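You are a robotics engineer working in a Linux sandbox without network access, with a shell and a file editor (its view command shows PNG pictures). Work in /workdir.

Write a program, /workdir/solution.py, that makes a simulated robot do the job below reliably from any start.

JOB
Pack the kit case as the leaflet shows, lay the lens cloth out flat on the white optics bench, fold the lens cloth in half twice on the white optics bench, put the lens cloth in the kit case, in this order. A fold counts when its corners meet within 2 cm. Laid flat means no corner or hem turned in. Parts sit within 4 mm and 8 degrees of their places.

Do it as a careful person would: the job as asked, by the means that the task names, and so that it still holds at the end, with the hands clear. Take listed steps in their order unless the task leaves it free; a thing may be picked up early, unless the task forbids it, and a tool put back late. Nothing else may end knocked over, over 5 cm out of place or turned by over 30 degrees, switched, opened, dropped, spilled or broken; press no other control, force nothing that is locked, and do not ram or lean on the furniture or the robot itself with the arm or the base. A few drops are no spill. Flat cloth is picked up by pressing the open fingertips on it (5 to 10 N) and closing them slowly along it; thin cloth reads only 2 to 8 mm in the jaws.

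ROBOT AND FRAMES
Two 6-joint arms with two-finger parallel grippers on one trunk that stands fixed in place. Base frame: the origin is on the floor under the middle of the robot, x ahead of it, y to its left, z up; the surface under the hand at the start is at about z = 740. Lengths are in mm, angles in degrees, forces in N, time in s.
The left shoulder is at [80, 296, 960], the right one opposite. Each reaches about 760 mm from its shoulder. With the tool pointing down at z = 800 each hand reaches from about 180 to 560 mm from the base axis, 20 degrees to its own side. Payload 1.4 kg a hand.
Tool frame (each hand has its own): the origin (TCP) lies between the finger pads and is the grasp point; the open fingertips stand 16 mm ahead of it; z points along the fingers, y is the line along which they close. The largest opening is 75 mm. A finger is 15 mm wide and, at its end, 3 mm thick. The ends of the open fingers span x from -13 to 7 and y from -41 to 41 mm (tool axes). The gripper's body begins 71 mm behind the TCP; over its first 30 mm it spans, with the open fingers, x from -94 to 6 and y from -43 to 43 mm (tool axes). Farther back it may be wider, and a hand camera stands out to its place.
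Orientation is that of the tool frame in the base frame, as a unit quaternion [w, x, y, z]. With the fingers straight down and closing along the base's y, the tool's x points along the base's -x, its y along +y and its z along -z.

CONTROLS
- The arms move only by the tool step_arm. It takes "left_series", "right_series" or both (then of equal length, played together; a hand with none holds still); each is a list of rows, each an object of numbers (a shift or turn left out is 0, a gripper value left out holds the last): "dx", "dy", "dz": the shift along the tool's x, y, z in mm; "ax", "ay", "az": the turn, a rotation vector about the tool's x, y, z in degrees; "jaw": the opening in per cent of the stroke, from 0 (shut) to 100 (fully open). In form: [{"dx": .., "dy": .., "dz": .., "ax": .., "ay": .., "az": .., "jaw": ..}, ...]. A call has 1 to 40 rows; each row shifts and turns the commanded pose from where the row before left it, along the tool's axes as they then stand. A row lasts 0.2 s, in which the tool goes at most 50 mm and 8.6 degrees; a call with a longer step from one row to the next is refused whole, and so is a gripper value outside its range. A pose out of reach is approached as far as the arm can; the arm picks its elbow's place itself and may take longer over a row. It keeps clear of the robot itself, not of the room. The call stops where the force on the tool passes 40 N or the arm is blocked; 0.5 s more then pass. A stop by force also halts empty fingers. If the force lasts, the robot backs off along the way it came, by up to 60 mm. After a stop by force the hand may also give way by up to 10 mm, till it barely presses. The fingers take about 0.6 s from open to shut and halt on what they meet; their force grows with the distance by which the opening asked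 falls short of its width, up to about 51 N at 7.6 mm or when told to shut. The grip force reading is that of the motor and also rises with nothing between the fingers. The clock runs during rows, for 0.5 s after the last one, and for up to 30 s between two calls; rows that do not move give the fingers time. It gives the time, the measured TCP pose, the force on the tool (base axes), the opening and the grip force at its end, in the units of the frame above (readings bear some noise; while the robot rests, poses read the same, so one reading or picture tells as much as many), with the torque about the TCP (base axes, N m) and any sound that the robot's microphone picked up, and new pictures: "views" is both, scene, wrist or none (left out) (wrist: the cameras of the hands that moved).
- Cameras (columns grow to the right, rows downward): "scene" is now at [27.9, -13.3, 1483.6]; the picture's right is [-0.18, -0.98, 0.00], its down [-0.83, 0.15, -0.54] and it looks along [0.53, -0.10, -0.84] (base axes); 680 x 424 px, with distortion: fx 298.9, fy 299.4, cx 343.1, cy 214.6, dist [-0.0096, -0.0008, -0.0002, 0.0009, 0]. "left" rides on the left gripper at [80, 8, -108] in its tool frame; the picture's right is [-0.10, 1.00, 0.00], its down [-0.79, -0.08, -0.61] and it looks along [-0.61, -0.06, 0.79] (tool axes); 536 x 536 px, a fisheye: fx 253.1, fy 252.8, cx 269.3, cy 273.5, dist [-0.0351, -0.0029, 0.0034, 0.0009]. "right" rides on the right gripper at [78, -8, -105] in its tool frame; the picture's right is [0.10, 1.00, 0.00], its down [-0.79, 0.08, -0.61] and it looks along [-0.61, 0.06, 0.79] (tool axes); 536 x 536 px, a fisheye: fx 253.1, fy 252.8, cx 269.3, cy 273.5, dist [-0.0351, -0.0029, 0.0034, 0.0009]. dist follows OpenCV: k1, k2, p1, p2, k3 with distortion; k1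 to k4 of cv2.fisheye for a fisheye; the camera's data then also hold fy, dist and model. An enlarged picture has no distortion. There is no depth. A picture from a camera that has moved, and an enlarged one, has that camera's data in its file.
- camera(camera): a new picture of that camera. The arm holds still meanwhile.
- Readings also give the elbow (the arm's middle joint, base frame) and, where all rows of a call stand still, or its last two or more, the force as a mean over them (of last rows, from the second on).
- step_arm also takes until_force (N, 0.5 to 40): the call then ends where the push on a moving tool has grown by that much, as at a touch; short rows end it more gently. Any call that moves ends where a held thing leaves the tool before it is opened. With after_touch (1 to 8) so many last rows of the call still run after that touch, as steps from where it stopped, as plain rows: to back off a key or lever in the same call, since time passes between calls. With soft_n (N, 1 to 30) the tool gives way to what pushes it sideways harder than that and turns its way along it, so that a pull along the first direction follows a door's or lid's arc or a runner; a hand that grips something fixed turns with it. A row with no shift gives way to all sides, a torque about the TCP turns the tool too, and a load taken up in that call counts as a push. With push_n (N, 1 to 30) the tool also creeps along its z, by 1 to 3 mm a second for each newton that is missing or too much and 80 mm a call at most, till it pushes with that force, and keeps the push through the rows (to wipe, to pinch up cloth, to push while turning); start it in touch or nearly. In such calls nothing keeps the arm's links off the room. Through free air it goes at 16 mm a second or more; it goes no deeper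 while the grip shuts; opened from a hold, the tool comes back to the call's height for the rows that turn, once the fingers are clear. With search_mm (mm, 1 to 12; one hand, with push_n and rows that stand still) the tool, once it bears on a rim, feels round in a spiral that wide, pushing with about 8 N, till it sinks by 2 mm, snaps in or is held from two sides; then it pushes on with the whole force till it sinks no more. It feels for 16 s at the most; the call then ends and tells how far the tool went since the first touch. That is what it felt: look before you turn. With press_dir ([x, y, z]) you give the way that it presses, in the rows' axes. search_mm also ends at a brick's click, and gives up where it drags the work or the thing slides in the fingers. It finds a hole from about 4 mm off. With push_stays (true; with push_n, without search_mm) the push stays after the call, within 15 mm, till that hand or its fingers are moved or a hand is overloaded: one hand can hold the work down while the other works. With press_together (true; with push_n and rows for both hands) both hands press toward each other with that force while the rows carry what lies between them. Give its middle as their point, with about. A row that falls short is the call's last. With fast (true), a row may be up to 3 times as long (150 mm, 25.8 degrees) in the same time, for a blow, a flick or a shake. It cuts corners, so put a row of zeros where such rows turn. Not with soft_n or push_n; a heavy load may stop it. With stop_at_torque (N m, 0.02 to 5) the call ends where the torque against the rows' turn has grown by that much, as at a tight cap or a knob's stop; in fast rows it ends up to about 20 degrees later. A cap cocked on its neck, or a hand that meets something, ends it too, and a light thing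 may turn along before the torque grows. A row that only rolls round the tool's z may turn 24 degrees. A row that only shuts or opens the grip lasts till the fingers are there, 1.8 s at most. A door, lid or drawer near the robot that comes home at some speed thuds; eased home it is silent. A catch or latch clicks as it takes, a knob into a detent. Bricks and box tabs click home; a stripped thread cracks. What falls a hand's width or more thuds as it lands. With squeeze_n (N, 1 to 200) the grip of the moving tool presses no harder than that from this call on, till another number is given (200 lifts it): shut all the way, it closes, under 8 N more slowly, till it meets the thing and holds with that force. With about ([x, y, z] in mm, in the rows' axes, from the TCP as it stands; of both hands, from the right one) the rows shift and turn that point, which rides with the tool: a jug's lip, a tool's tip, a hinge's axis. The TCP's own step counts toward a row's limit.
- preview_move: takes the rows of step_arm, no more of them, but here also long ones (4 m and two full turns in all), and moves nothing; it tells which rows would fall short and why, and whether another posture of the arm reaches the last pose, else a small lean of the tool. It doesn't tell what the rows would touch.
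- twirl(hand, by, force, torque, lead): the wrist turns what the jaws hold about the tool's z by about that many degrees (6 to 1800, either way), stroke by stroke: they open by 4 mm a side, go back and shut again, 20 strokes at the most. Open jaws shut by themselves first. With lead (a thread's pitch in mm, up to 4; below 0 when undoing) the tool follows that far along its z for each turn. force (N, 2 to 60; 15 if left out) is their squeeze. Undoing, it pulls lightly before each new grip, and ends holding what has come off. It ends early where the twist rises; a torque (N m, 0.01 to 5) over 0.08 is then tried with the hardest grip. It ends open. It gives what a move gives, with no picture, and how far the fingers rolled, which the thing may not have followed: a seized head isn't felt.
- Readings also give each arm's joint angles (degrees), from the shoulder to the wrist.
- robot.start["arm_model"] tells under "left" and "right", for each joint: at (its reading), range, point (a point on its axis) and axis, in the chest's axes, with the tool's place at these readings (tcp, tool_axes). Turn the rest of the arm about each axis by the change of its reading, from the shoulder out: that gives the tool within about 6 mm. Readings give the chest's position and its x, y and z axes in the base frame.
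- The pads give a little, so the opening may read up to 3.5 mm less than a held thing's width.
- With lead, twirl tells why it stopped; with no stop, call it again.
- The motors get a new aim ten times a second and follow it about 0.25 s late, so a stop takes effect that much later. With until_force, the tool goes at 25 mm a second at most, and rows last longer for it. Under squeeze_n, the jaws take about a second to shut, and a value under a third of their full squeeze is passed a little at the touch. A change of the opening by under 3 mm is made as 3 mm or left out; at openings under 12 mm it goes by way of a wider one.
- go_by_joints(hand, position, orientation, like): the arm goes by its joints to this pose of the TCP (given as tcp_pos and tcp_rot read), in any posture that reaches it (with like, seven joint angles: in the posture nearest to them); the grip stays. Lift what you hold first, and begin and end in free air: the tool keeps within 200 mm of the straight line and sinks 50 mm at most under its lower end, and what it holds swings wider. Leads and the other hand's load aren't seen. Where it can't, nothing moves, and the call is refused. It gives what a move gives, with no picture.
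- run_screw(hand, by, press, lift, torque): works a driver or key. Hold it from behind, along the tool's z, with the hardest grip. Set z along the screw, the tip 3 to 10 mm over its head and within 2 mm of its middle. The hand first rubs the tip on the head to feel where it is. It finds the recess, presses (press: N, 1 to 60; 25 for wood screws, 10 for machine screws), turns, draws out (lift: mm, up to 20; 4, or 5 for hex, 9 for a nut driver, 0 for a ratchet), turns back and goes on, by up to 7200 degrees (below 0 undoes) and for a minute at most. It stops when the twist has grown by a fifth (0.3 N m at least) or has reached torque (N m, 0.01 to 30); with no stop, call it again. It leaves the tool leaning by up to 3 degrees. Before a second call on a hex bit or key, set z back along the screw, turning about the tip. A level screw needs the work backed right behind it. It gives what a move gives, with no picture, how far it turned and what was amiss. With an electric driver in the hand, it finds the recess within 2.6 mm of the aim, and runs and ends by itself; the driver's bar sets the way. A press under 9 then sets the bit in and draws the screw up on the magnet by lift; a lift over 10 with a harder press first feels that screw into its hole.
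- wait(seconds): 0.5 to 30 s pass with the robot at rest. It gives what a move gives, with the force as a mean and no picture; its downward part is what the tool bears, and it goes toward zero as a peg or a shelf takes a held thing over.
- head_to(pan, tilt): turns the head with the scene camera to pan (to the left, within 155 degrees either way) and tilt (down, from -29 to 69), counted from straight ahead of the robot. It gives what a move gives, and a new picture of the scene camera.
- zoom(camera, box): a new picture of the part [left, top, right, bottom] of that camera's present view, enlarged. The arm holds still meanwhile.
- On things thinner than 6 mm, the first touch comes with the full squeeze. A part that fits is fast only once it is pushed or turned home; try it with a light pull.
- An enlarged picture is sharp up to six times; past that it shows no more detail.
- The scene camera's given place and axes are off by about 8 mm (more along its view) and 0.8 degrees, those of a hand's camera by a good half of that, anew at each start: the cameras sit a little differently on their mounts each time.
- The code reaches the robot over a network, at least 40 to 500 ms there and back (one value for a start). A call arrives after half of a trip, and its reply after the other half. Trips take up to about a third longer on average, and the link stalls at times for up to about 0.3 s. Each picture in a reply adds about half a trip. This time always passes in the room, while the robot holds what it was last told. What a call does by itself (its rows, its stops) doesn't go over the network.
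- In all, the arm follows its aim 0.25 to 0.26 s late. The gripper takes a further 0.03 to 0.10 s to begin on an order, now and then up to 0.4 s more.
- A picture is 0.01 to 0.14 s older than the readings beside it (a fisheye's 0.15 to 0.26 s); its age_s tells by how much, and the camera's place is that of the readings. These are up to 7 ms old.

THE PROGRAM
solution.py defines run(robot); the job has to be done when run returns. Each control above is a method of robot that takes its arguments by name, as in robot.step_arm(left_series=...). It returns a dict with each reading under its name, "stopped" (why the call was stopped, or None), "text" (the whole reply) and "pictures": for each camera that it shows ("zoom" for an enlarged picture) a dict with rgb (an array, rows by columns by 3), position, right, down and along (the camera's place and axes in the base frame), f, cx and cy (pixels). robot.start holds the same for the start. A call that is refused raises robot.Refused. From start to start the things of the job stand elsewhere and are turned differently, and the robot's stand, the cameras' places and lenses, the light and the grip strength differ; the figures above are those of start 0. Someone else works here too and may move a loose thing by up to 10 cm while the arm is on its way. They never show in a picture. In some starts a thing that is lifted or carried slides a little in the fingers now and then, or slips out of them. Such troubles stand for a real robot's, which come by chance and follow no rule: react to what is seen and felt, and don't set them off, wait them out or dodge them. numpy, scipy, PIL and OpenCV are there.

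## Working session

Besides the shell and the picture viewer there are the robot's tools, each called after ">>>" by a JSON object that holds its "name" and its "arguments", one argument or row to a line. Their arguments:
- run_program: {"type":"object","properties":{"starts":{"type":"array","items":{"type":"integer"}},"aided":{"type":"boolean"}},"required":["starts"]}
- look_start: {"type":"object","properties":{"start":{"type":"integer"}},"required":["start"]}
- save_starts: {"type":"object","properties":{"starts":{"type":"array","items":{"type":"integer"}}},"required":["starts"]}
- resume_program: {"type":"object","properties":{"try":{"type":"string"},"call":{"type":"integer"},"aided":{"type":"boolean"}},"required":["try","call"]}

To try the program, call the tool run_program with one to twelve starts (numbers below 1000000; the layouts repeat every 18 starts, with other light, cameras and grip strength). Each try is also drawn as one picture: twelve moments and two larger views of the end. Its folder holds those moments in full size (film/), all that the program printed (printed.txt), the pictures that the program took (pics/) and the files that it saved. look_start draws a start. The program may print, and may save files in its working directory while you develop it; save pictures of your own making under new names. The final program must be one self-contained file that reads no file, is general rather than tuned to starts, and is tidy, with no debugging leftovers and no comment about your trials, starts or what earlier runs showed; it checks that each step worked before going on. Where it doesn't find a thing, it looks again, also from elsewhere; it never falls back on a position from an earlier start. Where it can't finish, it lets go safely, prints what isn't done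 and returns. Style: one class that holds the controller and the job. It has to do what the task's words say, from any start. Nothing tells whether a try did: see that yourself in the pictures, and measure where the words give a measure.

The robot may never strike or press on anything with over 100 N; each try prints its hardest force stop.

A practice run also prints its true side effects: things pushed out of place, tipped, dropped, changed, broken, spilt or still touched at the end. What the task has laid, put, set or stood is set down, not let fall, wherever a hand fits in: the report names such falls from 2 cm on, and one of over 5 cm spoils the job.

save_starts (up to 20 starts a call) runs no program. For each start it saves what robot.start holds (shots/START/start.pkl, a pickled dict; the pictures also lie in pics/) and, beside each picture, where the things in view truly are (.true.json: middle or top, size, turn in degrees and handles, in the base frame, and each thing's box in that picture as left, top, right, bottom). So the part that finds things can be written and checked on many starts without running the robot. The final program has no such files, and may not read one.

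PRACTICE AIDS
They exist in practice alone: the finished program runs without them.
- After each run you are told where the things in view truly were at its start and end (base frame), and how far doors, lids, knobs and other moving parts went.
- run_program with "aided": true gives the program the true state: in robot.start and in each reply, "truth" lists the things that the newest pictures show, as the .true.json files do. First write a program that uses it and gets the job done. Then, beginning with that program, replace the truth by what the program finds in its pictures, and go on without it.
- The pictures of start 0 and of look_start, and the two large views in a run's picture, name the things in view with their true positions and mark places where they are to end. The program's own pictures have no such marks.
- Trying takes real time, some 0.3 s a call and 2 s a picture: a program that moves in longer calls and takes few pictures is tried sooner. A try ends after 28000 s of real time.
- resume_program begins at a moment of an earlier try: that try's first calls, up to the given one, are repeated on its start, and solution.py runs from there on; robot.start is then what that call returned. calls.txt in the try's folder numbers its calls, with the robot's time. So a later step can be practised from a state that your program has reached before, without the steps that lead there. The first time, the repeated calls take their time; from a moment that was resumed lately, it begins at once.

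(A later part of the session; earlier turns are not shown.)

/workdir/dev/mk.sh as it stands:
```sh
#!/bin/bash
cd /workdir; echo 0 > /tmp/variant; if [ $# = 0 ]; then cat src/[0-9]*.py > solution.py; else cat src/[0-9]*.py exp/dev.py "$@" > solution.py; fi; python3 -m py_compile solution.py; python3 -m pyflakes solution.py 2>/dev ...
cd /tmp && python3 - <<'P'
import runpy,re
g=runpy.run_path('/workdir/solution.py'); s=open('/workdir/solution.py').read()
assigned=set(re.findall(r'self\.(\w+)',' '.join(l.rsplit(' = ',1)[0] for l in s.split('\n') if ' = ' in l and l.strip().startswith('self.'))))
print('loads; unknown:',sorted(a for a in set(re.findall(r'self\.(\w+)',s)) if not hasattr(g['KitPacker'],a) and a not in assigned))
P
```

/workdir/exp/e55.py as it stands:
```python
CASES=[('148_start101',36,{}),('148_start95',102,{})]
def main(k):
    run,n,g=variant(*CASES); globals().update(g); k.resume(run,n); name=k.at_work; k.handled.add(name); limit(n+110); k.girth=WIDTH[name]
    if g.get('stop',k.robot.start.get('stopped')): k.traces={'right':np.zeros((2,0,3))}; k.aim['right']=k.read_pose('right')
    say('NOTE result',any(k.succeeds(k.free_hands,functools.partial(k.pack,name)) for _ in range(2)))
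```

```bash
cd /workdir && cat src/50_see_cloth.py src/60_cloth.py src/80_fold.py
```

```text
    # ------------------------------------------------------------------ seeing the cloth

    def hem(self, view):
        """The cloth's outline as points 2 mm apart, anticlockwise, and which of them border on something bright."""
        mask = cv2.morphologyEx(coloured(view, "cloth").astype(np.uint8), cv2.MORPH_CLOSE, disc(2))
        rims = [rim[:, 0] for rim in cv2.findContours(mask, cv2.RETR_EXTERNAL, cv2.CHAIN_APPROX_NONE)[0]]
        rims = [rim for rim in rims if len(rim) > 60 and length(self.on_level(view, rim.mean(0)) - [450, 0, BENCH]) < 750]
        if not rims:
            raise Setback("the cloth is not in sight")
        pixels = ndimage.gaussian_filter1d(max(rims, key=cv2.contourArea).astype(float), 0.8, 0, mode="wrap")
        points = self.on_level(view, pixels, BENCH + 2)
        run = np.cumsum(length(points - np.roll(points, 1, 0)))
        points = np.transpose([np.interp(np.arange(0, run[-1], 2.0), run, axis, period=run[-1]) for axis in points.T])
        outward = np.cross(unit(np.roll(points, -2, 0) - np.roll(points, 2, 0)), UP)
        beside = self.project(view, points + 4 * outward)
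        return points, in_picture(view, beside) & ~sample(coloured(view, "lens"), beside, 0)

    def corners(self, view):
        """The pointed places of the cloth's outline: tip, heading outward, and how unlike a true corner each is."""
        points, free = self.hem(view)
        ahead, behind = ([np.roll(points, side * step, 0) for step in (3, 8, 13, 30)] for side in (-1, 1))
        first, second = unit(ahead[2] - ahead[0]), unit(behind[2] - behind[0])
        angle = np.degrees(np.arctan2(np.cross(first, second)[:, 2], (first * second).sum(1))) % 360
        jut = np.cross(points - behind[0], unit(ahead[0] - behind[0]))[:, 2]
        jut += np.cross(points - behind[1], unit(ahead[1] - behind[1]))[:, 2]
        found = []
        for i in np.flatnonzero((jut == ndimage.maximum_filter1d(jut, 11, mode="wrap")) & (jut > 7) & free):
            bent = sum(abs(np.cross(way[i], spot[i] - side[0][i])[2])
                       for way, side in ((first, ahead), (second, behind)) for spot in (points, side[1]))
            apex = crossing(ahead[2][i], ahead[3][i] - ahead[2][i], behind[2][i], behind[3][i] - behind[2][i])
            tip, reach = (apex, 3) if length(apex - points[i]) < 12 else (points[i], 2)
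            out = heading(unit(tip - ahead[reach][i]) + unit(tip - behind[reach][i]))
            found.append(Corner(tip, out, abs(angle[i] - 88) / 15 + bent / 3))
        return found

    def sight(self, view, corners, radius):
        """These corners as a new picture shows them; those that it does not show stay as they are."""
        seen = self.corners(view)
        def mismatch(old, new):
            return length(new.tip - old.tip) / radius + abs(wrap(new.out - old.out)) / 45 + new.flaw / 6
        return [min(seen + [old], key=lambda new: 1.7 if new is old else mismatch(old, new)) for old in corners]

    def look_at_cloth(self, hands=tuple(SIDE)):
        """An enlarged picture of the whole cloth, taken with these hands out of the way."""
        self.park(hands)
        for aside in (80, 400, -300):
            self.face([450, aside, BENCH])
            try:
                points = self.hem(self.scene)[0]
            except Setback:
                continue
            return self.close_up((points[:, None] + box((-30, 30), (-30, 30), (0,))).reshape(-1, 3))
        raise Setback("the cloth is not in sight")

    def sheet(self, view):
        """The four-sided figure that fits the cloth's outline. A corner's flaw is how far the cloth falls short of it."""
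        points = self.hem(view)[0]
        outs = wrap(cv2.minAreaRect(points[:, :2].astype(np.float32))[2], 90) + np.array([45, 135, -135, -45])
        ends = [np.argmax(points @ toward(out)) for out in outs]
        sides = [np.array_split(stretch(points, first, last), 8) for first, last in zip(ends, np.roll(ends, -1))]
        tips = [crossing(*line_through(np.concatenate(sides[i - 1][4:7])), *line_through(np.concatenate(sides[i][1:4])))
                for i in range(4)]
        return Sheet(*(Corner(tip, out, length(points - tip).min()) for tip, out in zip(tips, outs)))

    @staticmethod
    def axis(sheet):
        """The heading from a sheet's near side to its far side, to judge by all four sides."""
        far_left, near_left, near_right, far_right = (corner.tip for corner in sheet)
        ahead, left = far_left + far_right - near_left - near_right, far_left + near_left - far_right - near_right
        return heading(ahead + np.cross(left, UP))

    @staticmethod
    def shear(sheet):
        """How far to the left of the far side a sheet's near side lies."""
        far_left, near_left, near_right, far_right = (corner.tip for corner in sheet)
        return (near_left + near_right - far_left - far_right) @ unit(far_left + near_left - far_right - near_right) / 2

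    def measure(self, view, sheet):
        """The lengths of a sheet's left, near, right and far side, and how far the hem strays from them."""
        points = self.hem(view)[0]
        tips = np.array([corner.tip for corner in sheet])
        sides = np.roll(tips, -1, 0) - tips
        inside = np.cross(unit(sides), points[:, None] - tips)[..., 2].min(1)
        return length(sides), np.abs(inside[length(points[:, None] - tips).min(1) > 40]).max(initial=0)

    def is_spread(self, view, sheet):
        """Whether the cloth lies flat, with no hem or corner turned in."""
        sides, stray = self.measure(view, sheet)
        curl = max(corner.flaw for corner in sheet)
        return np.abs(sides - CLOTH - 3).max() < 11 and stray < 9 and curl < np.clip(8 + 0.8 * self.lays, 10.5, 15)

    def is_folded(self, view, sheet, allowance):
        """Whether the outline is that of a quarter of the cloth, with its four loose corners together."""
        if self.spine is None:
            return False
        (sides, stray), points = self.measure(view, sheet), self.hem(view)[0]
        self.spine += wrap(self.axis(sheet) + 45 - self.spine, 90)
        first, last = (points[np.argmin(points @ toward(self.spine + aside))] for aside in (-25, 25))
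        size = np.sqrt(cv2.contourArea(points[:, :2].astype(np.float32)))
        return max(length(first - last) - 18, 2 * abs(size - 149) - 10, np.abs(sides - 152).max() - 14, stray - 10) < allowance

    def near_hems(self, view):
        """Pairs of a left and a right corner with a straight edge between them that faces the robot, the best first."""
        points, options = self.hem(view)[0], []
        if cv2.contourArea(points[:, :2].astype(np.float32)) < 0.57 * CLOTH ** 2:
            return []
        for left, right in itertools.permutations(self.corners(view), 2):
            edge = right.tip - left.tip
            between = stretch(points, *(np.argmin(length(points - corner.tip)) for corner in (left, right)))
            bent, skew = np.abs(np.cross(unit(edge), between - left.tip)[:, 2]).max(), abs(wrap(heading(edge) + 90))
            if 190 < length(edge) < CLOTH + 30 and skew < 50 and bent < 30:
                options.append((left.flaw + right.flaw + abs(length(edge) - CLOTH) / 8 + bent / 4 + skew / 15, left, right))
        return [option[1:] for option in sorted(options, key=lambda option: option[0])]

    # ------------------------------------------------------------------ handling cloth

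    def tip(self, hand):
        return apply(self.pose(hand), TIP)

    def yaw(self, hand):
        return wrap(heading(self.pose(hand)[:3, 1]) - 90)

    def holds_cloth(self, hand):
        return 0.25 < self.opening(hand) < 15 and self.reply[hand + "_grip_force"] > 2

    def upright(self, hand, point, yaw, roll=0, span=0, least_tilt=0):
        """A pose with the fingertips side by side at a point, tilted no more than is needed, or None."""
        body, other = self.hand_points(hand, span), OTHER[hand]
        neighbour = apply(self.pose(other), np.r_[self.hand_points(other, 0)[::5], [-WRIST_TO_TCP]])
        for tilt in np.arange(least_tilt, 38, 3):
            axes = tool_axes(yaw, tilt, roll)
            pose = frame(point - axes @ TIP + 6 * abs(axes[2, 0]) * UP, axes)
            if self.first_in_reach(hand, [pose], 5) is not None:
                points = apply(pose, body)
                room = min(self.clearance(points), outside_box(points, *BOARD).min())
                wrists = length(apply(pose, -WRIST_TO_TCP) - neighbour[-1])
                if room > 4 and wrists > 175 and length(points[::5, None] - neighbour).min() > 45 - 1.2 * least_tilt:
                    return pose
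        return None

    def pinch_pose(self, hand, grasp):
        """The pose in which a hand begins to shut: the inner finger rests on the cloth, the outer on the bench."""
        spot, out, yaw, span, least_tilt, roll = grasp
        middle = self.ground(spot) + UP + span / 2 * toward(out)
        return self.upright(hand, middle, yaw, roll * np.sign(wrap(yaw - out)), span, least_tilt)

    def choose_pinch(self, hand, spot, out, swings, yaws=(90, -90), span=48, least_tilt=0, roll=3.5):
        """The most upright pinch at a spot, turned by one of the swings from the heading out, or None."""
        options = []
        for swing, yaw in itertools.product(swings, yaws):
            room = (spot[0] - self.front_edge - 6) / max(-toward(out + swing)[0], 0.01)
            grasp = Pinch(spot, out + swing, out + swing + yaw, np.clip(room, 28, span), least_tilt, roll)
            pose = self.pinch_pose(hand, grasp)
            if pose is not None:
                twist = abs(np.degrees(joints(hand, pose)[5]))
                options.append((max(np.degrees(np.arccos(-pose[2, 2])), 12) + 0.3 * abs(swing) + 0.03 * twist, grasp))
        return min(options, key=lambda option: option[0])[1] if options else None

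    def hover(self, grasps, **options):
        """Brings open hands over the places of their pinches, and gives the poses in which these begin."""
        poses = {hand: grasp and self.pinch_pose(hand, grasp) for hand, grasp in grasps.items()}
        if any(pose is None for pose in poses.values()):
            raise Setback("a hand cannot get at the cloth")
        far = max(length((pose[:3, 3] - self.place(hand))[:2]) for hand, pose in poses.items()) > 40
        ways = {hand: [shifted(pose, lift * UP) for lift in (100, 55)[not far:]] for hand, pose in poses.items()}
        self.travel(ways, jaw=min(grasp.span for grasp in grasps.values()), **options)
        return poses

    def gather(self, grasps, poses, span):
        """Presses the open fingertips down and closes them slowly, going on where a call is cut short."""
        force = 7.5
        for _ in range(4):
            openings = np.r_[np.arange(min(span, *map(self.opening, poses)), 2, -3.9), np.zeros(6)]
            loads = force * np.minimum(np.arange(len(openings))[::-1] / 3, 1)
            ways = {hand: [shifted(poses[hand], -0.4 * (grasp.roll > 0) * (span - opening) * toward(grasp.out)) for opening in openings]
                    for hand, grasp in grasps.items()}
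            if self.press({hand: way[0] for hand, way in ways.items()}, TIP, [force])["stopped"]:
                raise Setback("a hand was stopped on its way down to the cloth")
            steps = {hand: [self.loaded(hand, pose, TIP, load) for pose, load in zip(way, loads)]
                     for hand, way in ways.items()}
            if not self.play(steps, openings, squeeze_n=200)["stopped"]:
                return

    def pinch(self, grasps, farther):
        """Hands pinch up the cloth; one that got nothing reaches farther in."""
        for _ in range(3):
            span = min(grasp.span if grasp else 0 for grasp in grasps.values())
            poses = self.hover({hand: grasp and grasp._replace(span=span) for hand, grasp in grasps.items()})
            self.travel({hand: [shifted(pose, 24 * UP)] for hand, pose in poses.items()})
            self.move({hand: [pose] for hand, pose in poses.items()}, pace=10, relative=True)
            self.gather(grasps, poses, span)
            grasps = {hand: grasp._replace(spot=grasp.spot - farther * toward(grasp.out))
                      for hand, grasp in grasps.items() if not self.holds_cloth(hand)}
            if not grasps:
                return
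            self.rise(grasps, BENCH + 50, pace=8, jaw=20)
        raise Setback("the fingers did not get hold of the cloth")

    def pinch_by_sight(self, corners, plan):
        """Each hand looks at its corners from close by; plan(hand, corners) gives the pinch."""
        self.hover({hand: plan(hand, own) for hand, own in corners.items()}, views="wrist")
        seen = {hand: self.sight(self.view(self.reply, hand), own, 18) for hand, own in corners.items()}
        if all(new is old for hand in corners for new, old in zip(seen[hand], corners[hand])):
            raise Setback("the cloth is not where it was")
        self.pinch({hand: plan(hand, own) for hand, own in seen.items()}, 8)

    @staticmethod
    def tilt_apart(apart):
        """The least tilt that keeps two hands clear of each other, if they face each other this far apart."""
        return np.clip((272 - apart) / 4.8, 0, 36)

    def tilted(self, hand, point, yaw):
        """A pose with the fingertips at a point, tilted or leant as the reach needs."""
        way = point - SHOULDER * [1, SIDE[hand], 1]
        aside = np.clip(yaw - heading(way), -102, 102)
        tilts = np.arange(6, np.clip(90 - abs(aside), 7, 38) if length(way) > 450 else 38, 3)
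        poses = [frame(point, tool_axes(heading(way) + aside, tilt)) @ frame(-TIP) for tilt in tilts]
        pose = self.first_in_reach(hand, poses, 5)
        return self.leaning(hand, poses[-1 if length(way) > 450 else 0], 5) if pose is None else pose

    def lead(self, ways, pace=30, **options):
        """Leads fingertips that hold cloth through lists of points, each with a yaw."""
        paths = {hand: [self.tilted(hand, point, yaw) for point, yaw in way] for hand, way in ways.items()}
        self.travel(paths, pace=pace, **options)
        if not all(map(self.holds_cloth, ways)):
            raise Setback("the cloth slipped out of the fingers")

    def lift(self, hands, by):
        self.travel({hand: [shifted(self.pose(hand), by * UP)] for hand in hands}, pace=18)

    def open_and_rise(self, hands):
        self.grip(hands, 8, 16, 24, 36)
        self.lift(hands, 70)

    # ------------------------------------------------------------------ folding and stowing the cloth

    def slant(self, sheet):
        """Shut fingertips draw one diagonal out, so that the near hem lies a little to the right of the far one.

        That makes up for the outer layer's longer way round the second fold.
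        """
        ends, pull = (sheet.far_left, sheet.near_right), 17 + 0.3 * self.shear(sheet)
        if self.shear(sheet) < SLANT:
            ends, pull = (sheet.near_left, sheet.far_right), 10
        along, ways = unit(ends[0].tip - ends[1].tip), {}
        for (hand, side), end in zip(SIDE.items(), ends):
            options = ([self.upright(hand, end.tip - side * back * along, side * yaw) for back in (40 + pull, 40, 40)]
                       for yaw in (0, -30, 30, -60, 60, -90, 90))
            ways[hand] = next((way for way in options if all(pose is not None for pose in way)), None)
            if ways[hand] is None:
                return
        self.travel({hand: [shifted(way[0], lift * UP) for lift in (100, 25)] for hand, way in ways.items()}, jaw=0)
        self.move({hand: way[:1] for hand, way in ways.items()}, pace=8, relative=True)
        self.follow({hand: [self.loaded(hand, pose, TIP, force) for pose, force in zip(way, (5, 5, 0))]
                     for hand, way in ways.items()}, 5)
        self.lift(SIDE, 70)

    def fold(self, sheet):
        """Both hands lift the cloth by its middle line, so that its halves hang side by side, and lay these down as one."""
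        ahead, inset, span = self.axis(sheet), 14, 46
        self.folds, self.rounds, self.hems, self.spine = self.folds + 1, 0, [], None
        ends = {"left": sheet.far_left.tip + sheet.near_left.tip, "right": sheet.far_right.tip + sheet.near_right.tip}
        spots = {hand: ends[hand] / 2 - side * inset * toward(ahead + 90) for hand, side in SIDE.items()}
        self.pinch({hand: Pinch(spots[hand] + span / 2 * toward(ahead), ahead + 180, ahead - 90 * side, span, 0, 0)
                    for hand, side in SIDE.items()}, 0)
        x, y, edge = (self.tip("left") + self.tip("right"))[0] / 2, min(self.front_edge - 110, 140), self.front_edge
        width = length(self.tip("left") - self.tip("right")) + 14
        def both(pace, *way):
            self.lead({hand: [(np.array([x, y + side * width / 2, BENCH + z]), -90 * side) for x, z in way]
                       for hand, side in SIDE.items()}, pace, rest=1)
        self.lift(SIDE, 60)
        both(18, (x, 120), (x - 40, 175))
        low = 95 if edge > 238 else 128  # Close to the trunk, the grippers have to stay above its board.
        both(22, (edge - 30, 175), (edge - 30, low))
        both(16, (edge + 40, low - 10), (edge + 120, low / 2), (edge + 165, 12))
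        self.turn_over()

    def turn_over(self):
        """The left hand leads its end of the crease round to the other end, so that its half rolls over like a page.

        The page's loose corner trails behind the hand. How far it overhangs the hem below tells how far it has to go.
        """
        start, end = self.tip("left"), self.tip("right")
        pivot, half = at_height((start + end) / 2 + [10, -7, 0], BENCH), length(start - end) / 2
        def swing(*way):
            self.lead({"left": [(pivot + (half + out) * toward(angle) + z * UP, angle - 185) for angle, out, z in way]},
                      pace=14, rest=1)
        def outermost(width):
            points = self.hem(self.close_up(pivot + box((-230, 0), (-200, 60), (0,))))[0]
            points = points[points[:, 0] < points[:, 0].min() + 80]
            return points[points[:, 1] < points[:, 1].min() + width].min(0)
        self.open_and_rise(["right"])
        self.park(["right"])
        self.face(pivot)
        swing(*[(angle, 0, 45) for angle in (101, 117, 133)], *[(angle, 2, 25) for angle in (149, 165, 181, 197)])
        swing((213, 1, 40), (228, -2, 55))
        lower, angle = outermost(25), 246
        for look in range(4):
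            swing((angle, -3, 67))
            near, right, _ = lower - outermost(75)
            behind = np.clip(near - max(right, 0), 0, 30)
            if look > 1 and (behind < 4 or look == 3):
                break
            angle += (3 + 0.27 * behind) * (1 if look else 0.55)
        swing((angle + 1.5, 0, 45), (angle + 3, 4, 25))
        self.open_and_rise(["left"])
        self.spine = 45

    def slide(self, middle, goal, by):
        """The left hand presses its open fingers on the folded cloth and turns it while it moves its middle to the goal."""
        by = np.clip(by / 0.96, -156, 156)
        way = [self.tilted("left", at_height(middle + share * (goal - middle), BENCH + 4), (share - 0.5) * by - 25)
               for share in np.linspace(0, 1, 24)]
        self.travel({"left": [shifted(way[0], lift * UP) for lift in (100, 25)]}, jaw=72)
        self.go("left", way[0], pace=10, relative=True)
        self.press({"left": way[0]}, TIP, [7])
        yaw = self.yaw("left")
        self.follow({"left": [self.loaded("left", pose, TIP, 7) for pose in way]}, 12, rest=1)
        self.spine += wrap(self.yaw("left") - yaw)
        self.press({"left": self.pose("left")}, TIP, [4, 0])
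        self.lift(["left"], 70)

    def stow(self, corner, tray):
        """Draws the folded cloth by its closed corner over the tray's wall; if it hung free, its layers would part."""
        def plan(hand, corners):
            return self.choose_pinch(hand, corners[0].tip - 28 * toward(corner.out), corner.out, (0, 12, -12), (90,))
        self.pinch_by_sight({"right": [corner]}, plan)
        start = apply(inverse(tray), self.tip("right"))
        ahead = heading(tray[:3, 0]) + wrap(self.yaw("right") - corner.out - 90)
        way = [((0, 240, 22), 0), ((0, 185, 40), 0), ((0, 150, 75), 0), ((0, 80, 85), -8), ((-5, 40, 75), -20),
               ((-18, 0, 58), -35), ((-32, -35, 42), -47), ((-50, -62, 18), -50)]
        self.lift(["right"], 12)
        self.lead({"right": [(apply(tray, point), ahead + yaw) for point, yaw in way if point[1] < start[1] - 10]}, pace=18)
        self.open_and_rise(["right"])

    def bring_in(self, sheet):
        """Stows the folded cloth, or first slides it beside the tray, with its closed corner toward it."""
        self.look_for()
        tray, middle = self.pose("case") @ frame(TRAY), np.mean([corner.tip for corner in sheet], 0)
        goal, by = np.array([tray[0, 3], max(self.case_side() + 170, 0), BENCH]), wrap(-90 - self.spine)
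        if abs(by) > 15 or (np.abs(goal - middle)[:2] > (35, 55)).any():
            self.slide(middle, goal, by)
        else:
            self.stow(min(sheet, key=lambda corner: corner.tip[1]), tray)

    def put_cloth_away(self):
        """Looks at the cloth after every step, and takes the step that its state calls for."""
        steps = []
        for _ in range(30):
            view = self.look_at_cloth()
            sheet = self.sheet(view)
            if self.is_folded(view, sheet, self.folds - 1 + 7 * (steps[-1:] != [self.fold])):
                if self.over_tray(self.hem(view)[0], 8):
                    return
                steps.append(self.bring_in)
            elif self.is_spread(view, sheet):
                steps.append(self.fold if abs(self.shear(sheet) - SLANT) < 5 or steps[-3:] == [self.slant] * 3 else self.slant)
            else:
                steps.append(self.spread)
            steps[-1](view if steps[-1] == self.spread else sheet)
        raise Setback("the cloth does not stay in shape")

    def drop_off(self, hands):
        """Lays cloth that these hands hold down well inside of the bench, with one hand alone."""
        keeper = min(hands, key=lambda hand: -SIDE[hand])
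        if self.tip(keeper)[0] < self.front_edge + 60 and len(hands) == 2:
            self.lead({hand: [(self.tip(hand) + [90, 0, 40], self.yaw(hand))] for hand in hands})
        self.grip([OTHER[keeper]], 20, 40)
        self.park([OTHER[keeper]])
        self.trail(keeper, 0)
        self.lead({keeper: [(at_height(self.tip(keeper) + [0, 15 * SIDE[keeper], 0], BENCH + 35), 0)]})
        self.open_and_rise([keeper])
```

```bash
cd /workdir && cat src/40_pack.py && dev/mk.sh exp/e55.py
```

```text
    # ------------------------------------------------------------------ packing the parts

    def seat(self, name):
        base, place = SEATS[name]
        return self.pose(base) @ frame(place)

    def off_seat(self, name):
        return length(apply(self.pose(name), HEIGHT[name] * UP) - apply(self.seat(name), HEIGHT[name] * UP))

    def holding(self, name, goal):
        """The pose of the hand that holds a part when the part is at the goal."""
        return goal @ inverse(self.pose(name)) @ self.pose(self.things[name][0])

    def ease(self, hand, pose, body, ignore):
        """How comfortably a hand gets down to this pose; below 0 it cannot."""
        leeway = min(self.leeway(hand, pose), self.leeway(hand, shifted(pose, 60 * UP)))
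        if leeway < 0 or apply(pose, body)[:, 2].min() < BENCH:
            return -1
        room = min(self.clearance(apply(pose, body) + lift * UP, ignore) for lift in (0, 25, 60))
        swing = abs(wrap(heading(pose[:3, 1]) - 90 - np.degrees(joints(hand, pose)[0])))
        return -1 if room < 1 else 100 + min(leeway, 30) + 4 * min(room, 12) - 0.3 * swing

    def best_turn(self, hand, name, in_hand, goal):
        """The goal, turned as the part's symmetry allows so that it suits the hand best, and how well it does."""
        body, ignore = self.hand_points(hand, girth(name, in_hand) + 14), (name, "case", SEATS[name][0])
        step = 360 if lying(goal) else 90 if name == "camera" else 15
        goals = [frame(goal[:3, 3], turn(yaw * UP) @ goal[:3, :3]) for yaw in range(0, 360, step)]
        scores = [self.ease(hand, option @ inverse(in_hand), body, ignore) for option in goals]
        return goals[np.argmax(scores)], max(scores)

    def grasps(self, name):
        """Tool poses, each with its tilt, in which the fingers fit round a part."""
        part = self.pose(name)
        if lying(part):
            yaws, tilts = heading(part[:3, 2]) + np.arange(0, 360, 90), (-45, -20, 0, 20, 32, 45)
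        else:
            yaws, tilts = heading(part[:3, 0]) + np.arange(0, 360, 90 if name == "camera" else 15), (-8, 2, 12, 22, 32, 42)
        for yaw, tilt in itertools.product(yaws, tilts):
            axes = tool_axes(yaw, tilt)
            position = apply(part, 26 * lying(part) * UP) - axes @ [-2, 0, 8]
            if not lying(part):
                position[2] = part[2, 3] + (3 if name in CAPS else 25) - (axes @ [7, 0, 16])[2]
            yield frame(position, axes), tilt

    def choose_grasp(self, hand, name, goal):
        """The tool pose in which to grasp a part so that it can be set down at the goal, or None."""
        easiest = {}
        for grasp, tilt in self.grasps(name):
            if slack(hand, grasp) < -19:
                continue
            in_hand = inverse(grasp) @ self.pose(name)
            score = self.ease(hand, grasp, self.hand_points(hand, girth(name, in_hand) + 22), (name,))
            kind = tilt, round(in_hand[0, 2])
            if score > easiest.get(kind, [0])[0]:
                easiest[kind] = score, grasp
        best, best_score = None, 0
        for (tilt, _), (score, grasp) in easiest.items():
            at_goal = self.best_turn(hand, name, inverse(grasp) @ self.pose(name), goal)[1]
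            if at_goal > 0 and score + at_goal - 0.7 * abs(tilt - 12) > best_score:
                best, best_score = grasp, score + at_goal - 0.7 * abs(tilt - 12)
        return best

    def route(self, hand, target, body, ignore, floor):
        """Poses on the straight way to the target, each as low as the things below it and the floor allow."""
        start = self.pose(hand)
        count = int(max(length(np.array(gap(start, target))) / [25, 8])) + 2
        poses = [blend(start, target, share) for share in np.linspace(0, 1, count)]
        heights = []
        for pose in poses:
            points, z = apply(pose, body) - pose[2, 3] * UP, floor
            while self.clearance(points + z * UP, ignore) < 20 and z < floor + 75:
                z += 5
            heights.append(z)
        heights = ndimage.maximum_filter1d(heights, 3)
        poses = [frame(at_height(pose[:3, 3], z), pose[:3, :3]) for pose, z in zip(poses, heights)]
        for pose in poses[1:-1]:
            while pose[0, 3] > 300 and (self.clearance(apply(pose, body), self.things) < 15 or slack(hand, pose) < -17):
                pose[0, 3] -= 10
        return poses + [target]

    def pick(self, hand, name, grasp):
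        """Grasps a part, watching it with the hand's camera on the way down."""
        offset, hover = inverse(self.pose(name)) @ grasp, shifted(grasp, 60 * UP)
        self.girth = girth(name, inverse(offset))
        wide = self.girth + 22
        way = self.route(hand, hover, self.hand_points(hand, wide), (), max(hover[2, 3], min(self.place(hand)[2], 880)))
        for lift in (60, 32, 0):
            target = shifted(self.pose(name) @ offset, lift * UP)
            if lift == 60:
                reply = self.travel({hand: way}, jaw=wide, views="wrist")
            else:
                reply = self.travel({hand: [target]}, pace=10, relative=lift == 0, views="wrist")
            self.doubt(name, [0.7, 0.7, 0, 0, 0, 0])
            if self.observe(self.view(reply, hand), starts=2 * (lift == 60)).get(name, 0) < 0.5:
                raise Setback("the %s is not where it was" % name)
        if self.place(hand)[2] - target[2, 3] > 5:
            raise Setback("the hand did not get down to the " + name)
        self.grip([hand], self.girth + 12, self.girth + 4, 0, 0, squeeze_n=30)
        if abs(self.opening(hand) - self.girth + 1.5) > 4:
            raise Setback("the %s was not grasped squarely" % name)
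        in_hand = inverse(self.pose(hand)) @ self.pose(name)
        in_hand[:3, :3], in_hand[1, 3] = offset[:3, :3].T, -HEIGHT[name] / 2 * offset[2, 1]
        self.put(name, self.pose(hand) @ in_hand, [1.5, 1, 2, 1.5, 1.5, 0.5], hand)
        self.handled.add(name)
        reply = self.rise([hand], self.place(hand)[2] + 15, pace=8, views="wrist")
        self.observe(self.view(reply, hand), starts=2)
        self.check_hold(hand, name)

    def check_hold(self, hand, name):
        if self.opening(hand) < self.girth - 4.5:
            raise Setback("the %s slipped in the fingers" % name)

    def carry(self, hand, name, goal):
        """Carries a part, low over the bench, to a goal pose."""
        in_hand = inverse(self.pose(hand)) @ self.pose(name)
        load = apply(in_hand, np.r_[ring(20, 0), ring(10, 0), ring(20, HEIGHT[name])])
        body = np.r_[self.hand_points(hand, self.girth), load]
        target = self.holding(name, goal)
        floor = BENCH + 14 - (load @ target[2, :3]).min()
        self.travel({hand: self.route(hand, target, body, (name,), floor)}, pace=26)
        self.check_hold(hand, name)

    def inspect_hold(self, hand, name):
        """Sees from two sides how a part sits in the fingers, and that the case is where it was."""
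        for spread in (1, 6):
            self.doubt(name, spread * np.array([1, 1, 1.5, 1.5, 1.5, 0.3]))
            views = self.picture(hand), self.close_up(self.place(name) + box((-70, 70), (-120, 120), (-30, 50)))
            near, far = (self.observe(view, starts=2 * spread) for view in views)
            self.check_hold(hand, name)
            if min(near.get(name, 0), far.get(name, 1), max(near.get("case", 0), far.get("case", 0))) > 0.6:
                return
        raise Setback("the %s or the case is not as expected" % name)

    def touch_down(self, hand, name, goal):
        """Lowers a held part to a pose. Friction bends the way alike each time, so a miss is aimed off."""
        pose, bias = self.holding(name, goal), np.zeros(3)
        for _ in range(5):
            self.go(hand, shifted(pose, bias + 11 * UP), shifted(pose, bias - UP), pace=4)
            self.check_hold(hand, name)
            miss = (self.place(name) - goal[:3, 3]) * [1, 1, 0]
            if length(miss) < 0.8:
                break
            bias -= 0.7 * miss

    def release(self, hand, name, pose, parent=None):
        self.grip([hand], self.girth + 4, self.girth + 14)
        self.put(name, pose, [1.5, 1.5, 1.5, 2, 2, 2] if parent else [2, 2, 0, 0, 0, 3], parent)
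        self.rise([hand], self.place(hand)[2] + 55, pace=12)

    def insert(self, hand, name):
        """Brings a held part over its seat, lowers it in and lets go."""
        goal = self.best_turn(hand, name, inverse(self.pose(hand)) @ self.pose(name), self.seat(name))[0]
        turned, depth, aside = inverse(self.seat(name)) @ goal, DEPTH[name], np.array([0.6 * (name in CAPS), 0, 0])
        self.carry(hand, name, shifted(goal, (depth + 22) * UP))
        for attempt in range(6):
            self.inspect_hold(hand, name)
            goal = self.seat(name) @ turned
            self.touch_down(hand, name, shifted(goal, depth * UP + aside))
            foot = (inverse(self.pose(hand)) @ self.pose(name))[:3, 3]
            home = shifted(self.pose(hand), (goal[2, 3] - self.place(name)[2]) * UP)
            if name in CAPS:
                self.press({hand: shifted(home, [1.2, 0, 2])}, foot, [9, 9, 1])
                miss = (self.place(name) - goal[:3, 3] - 0.7) * [1, 1, 0]
                if name in self.clicked or length(miss) < 2.3:
                    break
                aside -= 0.7 * miss
            else:
                self.go(hand, shifted(home, (depth - 12) * UP), pace=3, relative=True)
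                if self.place(name)[2] - goal[2, 3] < depth - 6:
                    self.go(hand, home, pace=4, relative=True)
                    self.press({hand: home}, foot, [3, 0.5])
                    break
                aside = 1.3 * (attempt > 0) * toward(90 * attempt + 90)
            self.travel({hand: [shifted(home, (depth + 16) * UP)]}, pace=6)
        else:
            raise Setback("the %s did not go in" % name)
        self.check_hold(hand, name)
        self.release(hand, name, goal, SEATS[name][0])

    def press_home(self, name, forces, aside=(0, 0, 0)):
        """Presses on a part's top with shut fingertips, harder and harder, till it clicks."""
        hand, tip = "right", np.array([4, 0, 16])
        top = apply(self.pose(name), HEIGHT[name] * UP) + aside
        for tilt in (10, 15, 20, 25, 30):
            axes = tool_axes(heading(top - SHOULDER * [1, -1, 1]), tilt)
            pose = frame(top - axes @ tip, axes)
            if self.leeway(hand, pose) > 20:
                break
        self.travel({hand: [shifted(pose, 35 * UP)]}, jaw=0, rest=2)
        self.travel({hand: [shifted(pose, 6 * UP)]}, pace=8, relative=True)
        for force in forces:
            reply = self.press({hand: pose}, tip, [force], rest=1)
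            if reply["stopped"] or name in self.clicked:
                break
        if not reply["stopped"]:
            self.press({hand: pose}, tip, [force / 2, 0])
        self.rise([hand], top[2] + 55, pace=12)

    def misfit(self, name):
        """How far a part is seen to be from its seat, in mm."""
        self.doubt(name, [1, 1, 1, 2, 2, 1])
        seat = self.seat(name)[:3, 3]
        axes = tool_axes(heading(seat - SHOULDER * [1, -1, 1]), 22)
        reply = self.travel({"right": [frame(at_height(seat, BENCH + 135), axes)]}, jaw=70, views="wrist")
        views = self.view(reply, "right"), self.close_up(seat + box((-70, 70), (-110, 110), (0, 50)))
        if max([self.observe(view, starts=2).get(name, 0) for view in views]) < 0.6:
            return np.inf
        return self.off_seat(name)

    def free_spot(self, hand, name):
        """A place on the bench for a part, rather on this hand's side, where the hand can lean either way."""
        spots = grid(np.arange(260, 600, 20), np.arange(-240, 241, 20)).reshape(-1, 3)
        cloth = spots[sample(coloured(self.scene, "cloth"), self.project(self.scene, spots), 0)]
        wish = self.random.normal([390, 90 * SIDE[hand], BENCH], [35, 45, 0])
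        def room(spot):
            return min(self.clearance(spot[None], (name,)), length(cloth - spot).min(initial=70), spot[0] - self.front_edge)
        return max(spots, key=lambda spot: room(spot) - 0.3 * length(spot - wish))

    def set_down(self, hand, name, spot):
        """Stands a held part on the bench."""
        goal = self.best_turn(hand, name, inverse(self.pose(hand)) @ self.pose(name), spot)[0]
        self.carry(hand, name, shifted(goal, 14 * UP))
        self.go(hand, self.holding(name, shifted(goal, -3 * UP)), pace=4)
        self.release(hand, name, goal)

    def bring_near(self, name):
        """Stands a part where the right hand gets at it well. If it lies and cannot be stood up at once, it is laid there."""
        part = self.pose(name)
        stances = [frame(axes=turn(yaw * UP)) for yaw in (40, 70, 10, 25, 55, 85)]
        if lying(part):
            stances += [frame(WIDTH[name] / 2 * UP, turn((yaw - heading(part[:3, 2])) * UP) @ part[:3, :3])
                        for yaw in (180, 140, 220, 100, 260)]
        for stance, hand in itertools.product(stances, ("right", "left")):
            goal = shifted(stance, self.free_spot(hand if lying(part) else "right", name))
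            grasp = self.choose_grasp(hand, name, goal)
            if grasp is not None:
                self.park([OTHER[hand]])
                self.pick(hand, name, grasp)
                self.set_down(hand, name, goal)
                return self.look_for(name)
        raise Setback("no hand can grasp the " + name)

    def fetch(self, name):
        """Takes a part into the right hand, in such a way that it can go into its seat."""
        for _ in range(4):
            grasp = None if lying(self.pose(name)) else self.choose_grasp("right", name, self.seat(name))
            if grasp is not None:
                return self.pick("right", name, grasp)
            self.bring_near(name)
        raise Setback("the right hand cannot grasp the " + name)

    def pack(self, name):
        """Gets one part into its seat and sees that it is there."""
        if name not in self.things:
            self.look_for(name)
        self.at_work = name
        if self.off_seat(name) > 3 and name not in self.clicked:
            self.fetch(name)
            self.insert("right", name)
        misfit = self.misfit(name)
        for attempt in range(3):
            if misfit > 5 or misfit < 3 and (name in self.clicked or name not in CAPS):
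                break
            forces = (3, 10, 15, 20, 24, 27) if name in CAPS else (3, 8)
            self.press_home(name, forces, 5 * (attempt > 0) * toward(120 * attempt))
            misfit = self.misfit(name)
        if misfit > 3 and name not in self.clicked:
            raise Setback("the %s is not in its seat" % name)

loads; unknown: []
```

>>> {"name": "resume_program", "arguments": {
  "try": "148_start101",
  "call": 36,
  "aided": true
}}

```text
start 101: the program ran to its end; ended at 258 s after 59 calls; force stops 0; side effects: none; picture: runs/151_start101/film.png
truly, at the start (base frame, mm): vision camera middle [513.0, 26.0, 765.0], turned 54.0 degrees; camera lens middle [488.0, -62.0, 765.0], turned -116.0 degrees; dust cap middle [383.0, -39.0, 748.0], turned 89.0 degrees; lens cap middle [325.0, -139.0, 748.0], turned -154.0 degrees; lens cloth middle [499.0, 335.0, 760.0], its own corners [[490.0, 409.0, 741.0], [528.0, 328.0, 747.0], [544.0, 200.0, 741.0], [559.0, 284.0, 754.0]], 22% lying open; kit case top [410.0, -305.0, 744.0], turned -90.0 degrees; kit case middle [448.0, -305.0, 757.0], turned -90.0 degrees
truly, at the end (base frame, mm): vision camera middle [556.0, -251.0, 769.0], turned 179.0 degrees; camera lens middle [486.0, -60.0, 765.0], turned -117.0 degrees; dust cap middle [383.0, -39.0, 748.0], turned 89.0 degrees; lens cap middle [325.0, -139.0, 748.0], turned -154.0 degrees; lens cloth middle [499.0, 335.0, 760.0], its own corners [[490.0, 409.0, 741.0], [528.0, 328.0, 747.0], [544.0, 200.0, 741.0], [559.0, 284.0, 754.0]], 22% lying open; white optics bench top [555.0, 20.0, 740.0], turned -90.0 degrees; kit case top [410.0, -305.0, 744.0], turned -90.0 degrees; kit case middle [448.0, -305.0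, 757.0], turned -90.0 degrees; leaflet middle [751.0, -14.0, 873.0], turned -89.0 degrees
```

>>> {"name": "resume_program", "arguments": {
  "try": "148_start95",
  "call": 102,
  "aided": true
}}

```text
start 95: the program ran to its end; ended at 289 s after 30 calls; force stops 0; side effects: none; picture: runs/152_start95/film.png
truly, at the start (base frame, mm): vision camera middle [475.0, -211.0, 765.0], turned -106.0 degrees; camera lens middle [523.0, -100.0, 765.0], turned -37.0 degrees; dust cap middle [416.0, -83.0, 748.0], turned -168.0 degrees; lens cap middle [610.0, -145.0, 748.0], turned 8.0 degrees; lens cloth middle [503.0, 167.0, 760.0], its own corners [[509.0, 248.0, 741.0], [516.0, 155.0, 741.0], [483.0, 16.0, 741.0], [534.0, 175.0, 784.0]], 20% lying open; white optics bench top [555.0, -80.0, 740.0], turned -90.0 degrees; kit case top [410.0, -405.0, 744.0], turned -90.0 degrees; kit case middle [448.0, -405.0, 757.0], turned -90.0 degrees; leaflet middle [750.0, -41.0, 873.0], turned -91.0 degrees
truly, at the end (base frame, mm): vision camera middle [557.0, -352.0, 769.0], turned -90.0 degrees; camera lens middle [558.0, -459.0, 769.0], turned -69.0 degrees; dust cap middle [557.0, -352.0, 798.0], turned 149.0 degrees; lens cap middle [558.0, -459.0, 796.0], turned -27.0 degrees; lens cloth middle [503.0, 167.0, 760.0], its own corners [[509.0, 248.0, 741.0], [516.0, 155.0, 741.0], [483.0, 16.0, 741.0], [534.0, 175.0, 784.0]], 20% lying open; white optics bench top [555.0, -80.0, 740.0], turned -90.0 degrees; kit case top [410.0, -405.0, 744.0], turned -90.0 degrees; kit case middle [448.0, -405.0, 757.0], turned -90.0 degrees; small carriage middle [395.0, 860.0, 767.0], turned -98.0 degrees
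```

```bash
cd /workdir; grep -hE "NOTE|Setback" runs/151_start101/printed.txt runs/152_start95/printed.txt | cut -c1-200; cat dev/o.sh; dev/o.sh 151_101 0 200 | head -70
```

```text
#!/bin/bash
# o.sh RUN FROM TO : compact log
sed -n "/^$2 /,/^$3 /p" /workdir/runs/${1/_/_start}/out.txt | grep -v "head_to\|zoom\|obs s cas[0-9]* $" | sed -E 's/ t[0-9]+\/[0-9]+//; s/ +/ /g; s/(obs [rl].*) \[.*/\1/; s/\.[0-9]([] ])/\1/g' | cut -c1-130
```

```bash
cd /workdir && ls runs/151_start101 | head; grep -hE "NOTE|Setback" runs/151_start101/out.txt runs/152_start95/out.txt | cut -c1-200; head -5 runs/151_start101/out.txt | cut -c1-200; dev/o.sh 151_101 37 200 | grep -vE "^ ?obs" | head -70
```

```text
calls.txt
film
film.png
log.pkl
out.txt
pics
printed.txt
solution.py
NOTE variant ('148_start101', 36, {})
SETBACK Setback: the camera is not where it was
NOTE result True
NOTE variant ('148_start95', 102, {})
NOTE result True
NOTE variant ('148_start101', 36, {})
37 t95/1 r [ 537.5 -124.2  824.7] yaw 35 tilt 21 F [ 0 -1  0] op 51.8    
38 t96/2 r [ 535.8 -125.7  864.6] yaw 35 tilt 21 F [ 1  0 -1] op 51.8    
39 t99/3 r [ 250.8 -517.6  982.2] yaw -30 tilt 6 F [-1  1 -1] op 51.8    
40 head_to {'pan': 0.0, 'tilt': 58.76791029005053}
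37 r [ 537 -124 824] yaw 35 tilt 21 F [ 0 -1 0] op 51 
38 r [ 535 -125 864] yaw 35 tilt 21 F [ 1 0 -1] op 51 
39 r [ 250 -517 982] yaw -30 tilt 6 F [-1 1 -1] op 51 
GUESS 42 camera 0.80 [-3.1, -1.0, 0] axis [-1. 0 0. ] None 5s
43 r [ 496 -114. 826] yaw 76 tilt 45 F [1 0 0] op 72 
44 r [ 493 -114 792] yaw 76 tilt 45 F [-1 0 0] op 72 
45 r [ 494. -112 760] yaw 76 tilt 45 F [0 0 1] op 72 
SETBACK Setback: the camera is not where it was
46 r [ 492 -112 758] yaw 76 tilt 45 F [0 0 0] op 53 
47 r [ 491 -112. 867] yaw 76 tilt 45 F [ 0 0 -1] op 53 
48 r [ 249 -517 982] yaw -30 tilt 6 F [ 0 1 -1] op 53 
GUESS 51 camera 0.80 [-5.0, 0.1, 0] axis [-1. 0 0. ] None 5s
52 r [ 489 -111 826. ] yaw 76 tilt 32 F [0 0 0] op 72 
53 r [ 489 -111 796] yaw 76 tilt 32 F [0 0 0] op 72 
54 r [ 489 -110 757] yaw 76 tilt 32 F [-1 0 0] op 72 
55 r [ 489. -110 757] yaw 77 tilt 32 F [-2 -1 0] op 49 squee=30 
56 r [ 484 -111 763] yaw 77 tilt 31 F [ 0 0 -1] op 49 
57 r [ 375 -106 772] yaw 50 tilt 32 F [ 0 -1 0] op 49 
58 r [ 377 -105 757] yaw 50 tilt 32 F [1 1 3] op 49 
59 r [ 375 -104 757] yaw 50 tilt 32 F [0 0 0] op 63 
60 r [ 373 -104 810. ] yaw 50 tilt 32 F [ 0 0 -1] op 63 
61 r [ 248 -518 979] yaw -30 tilt 6 F [ 0 1 -1] op 63 
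GUESS 64 camera 0.99 [-4.4, 0.4, 0] axis [-0 0 0. ] None 3s
65 l [374 -94 819] yaw -39 tilt 45 F [0 0 1] op 50 
66 l [373 -95 790] yaw -40 tilt 45 F [1 0 0] op 50 
67 l [374 -95 758] yaw -40 tilt 45 F [-1 0 1] op 50 
68 l [373 -96 759. ] yaw -40 tilt 45 F [0 0 1] op 28 squee=30 
69 l [370. -91 762] yaw -40 tilt 44 F [ 0 0 -1] op 28 
70 l [414 95 788] yaw -140 tilt 45 F [0 0 0] op 28 
71 l [415. 98 774] yaw -140 tilt 45 F [-1 0 2] op 28 
72 l [414 99 771] yaw -140 tilt 45 F [1 0 1] op 42 
73 l [414 99 823] yaw -140 tilt 45 F [ 0 -1 0] op 42 
74 l [245 517 979] yaw 30 tilt 10 F [ 0 -1 -2] op 42 
GUESS 77 camera 1.00 [-5.0, 0.3, 0] axis [0. 0. 1.] None 6s
78 r [415 98 848] yaw 41 tilt 22 F [-1 0 -1] op 50 
79 r [413 98 817. ] yaw 41 tilt 22 F [0 0 0] op 50 
80 r [414 98 783] yaw 41 tilt 22 F [0 1 1] op 50 
81 r [412 96 777] yaw 42 tilt 21 F [0 0 0] op 28 squee=30 
82 r [407 92 780] yaw 42 tilt 20 F [ 0 0 -1] op 28 
83 r [ 544 -247 828. ] yaw 1 tilt 22 F [-1 0 -1] op 28 
84 camera {'camera': 'right'}
86 r [ 546 -247 804] yaw 1 tilt 22 F [ 0 -1 -1] op 28 
87 r [ 545 -248 803] yaw 1 tilt 22 F [-2 0 -1] op 28 
88 r [ 546 -248 802] yaw 0 tilt 22 F [-2 0 0] op 28 
89 r [ 546 -249 794] yaw 1 tilt 22 F [-1 0 0] op 28 
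90 r [ 546 -248 784. ] yaw 0 tilt 22 F [-2 0 2] op 28 
91 r [ 546 -247 784] yaw 1 tilt 22 F [1 0 2] op 28 
92 r [ 546 -248 784] yaw 1 tilt 22 F [ 0 -1 1] op 42 
93 r [ 545 -246 833] yaw 1 tilt 21 F [-1 0 -1] op 42 
94 r [ 551 -247 871] yaw 6 tilt 22 F [-1 0 -1] op 70 
NOTE result True
```

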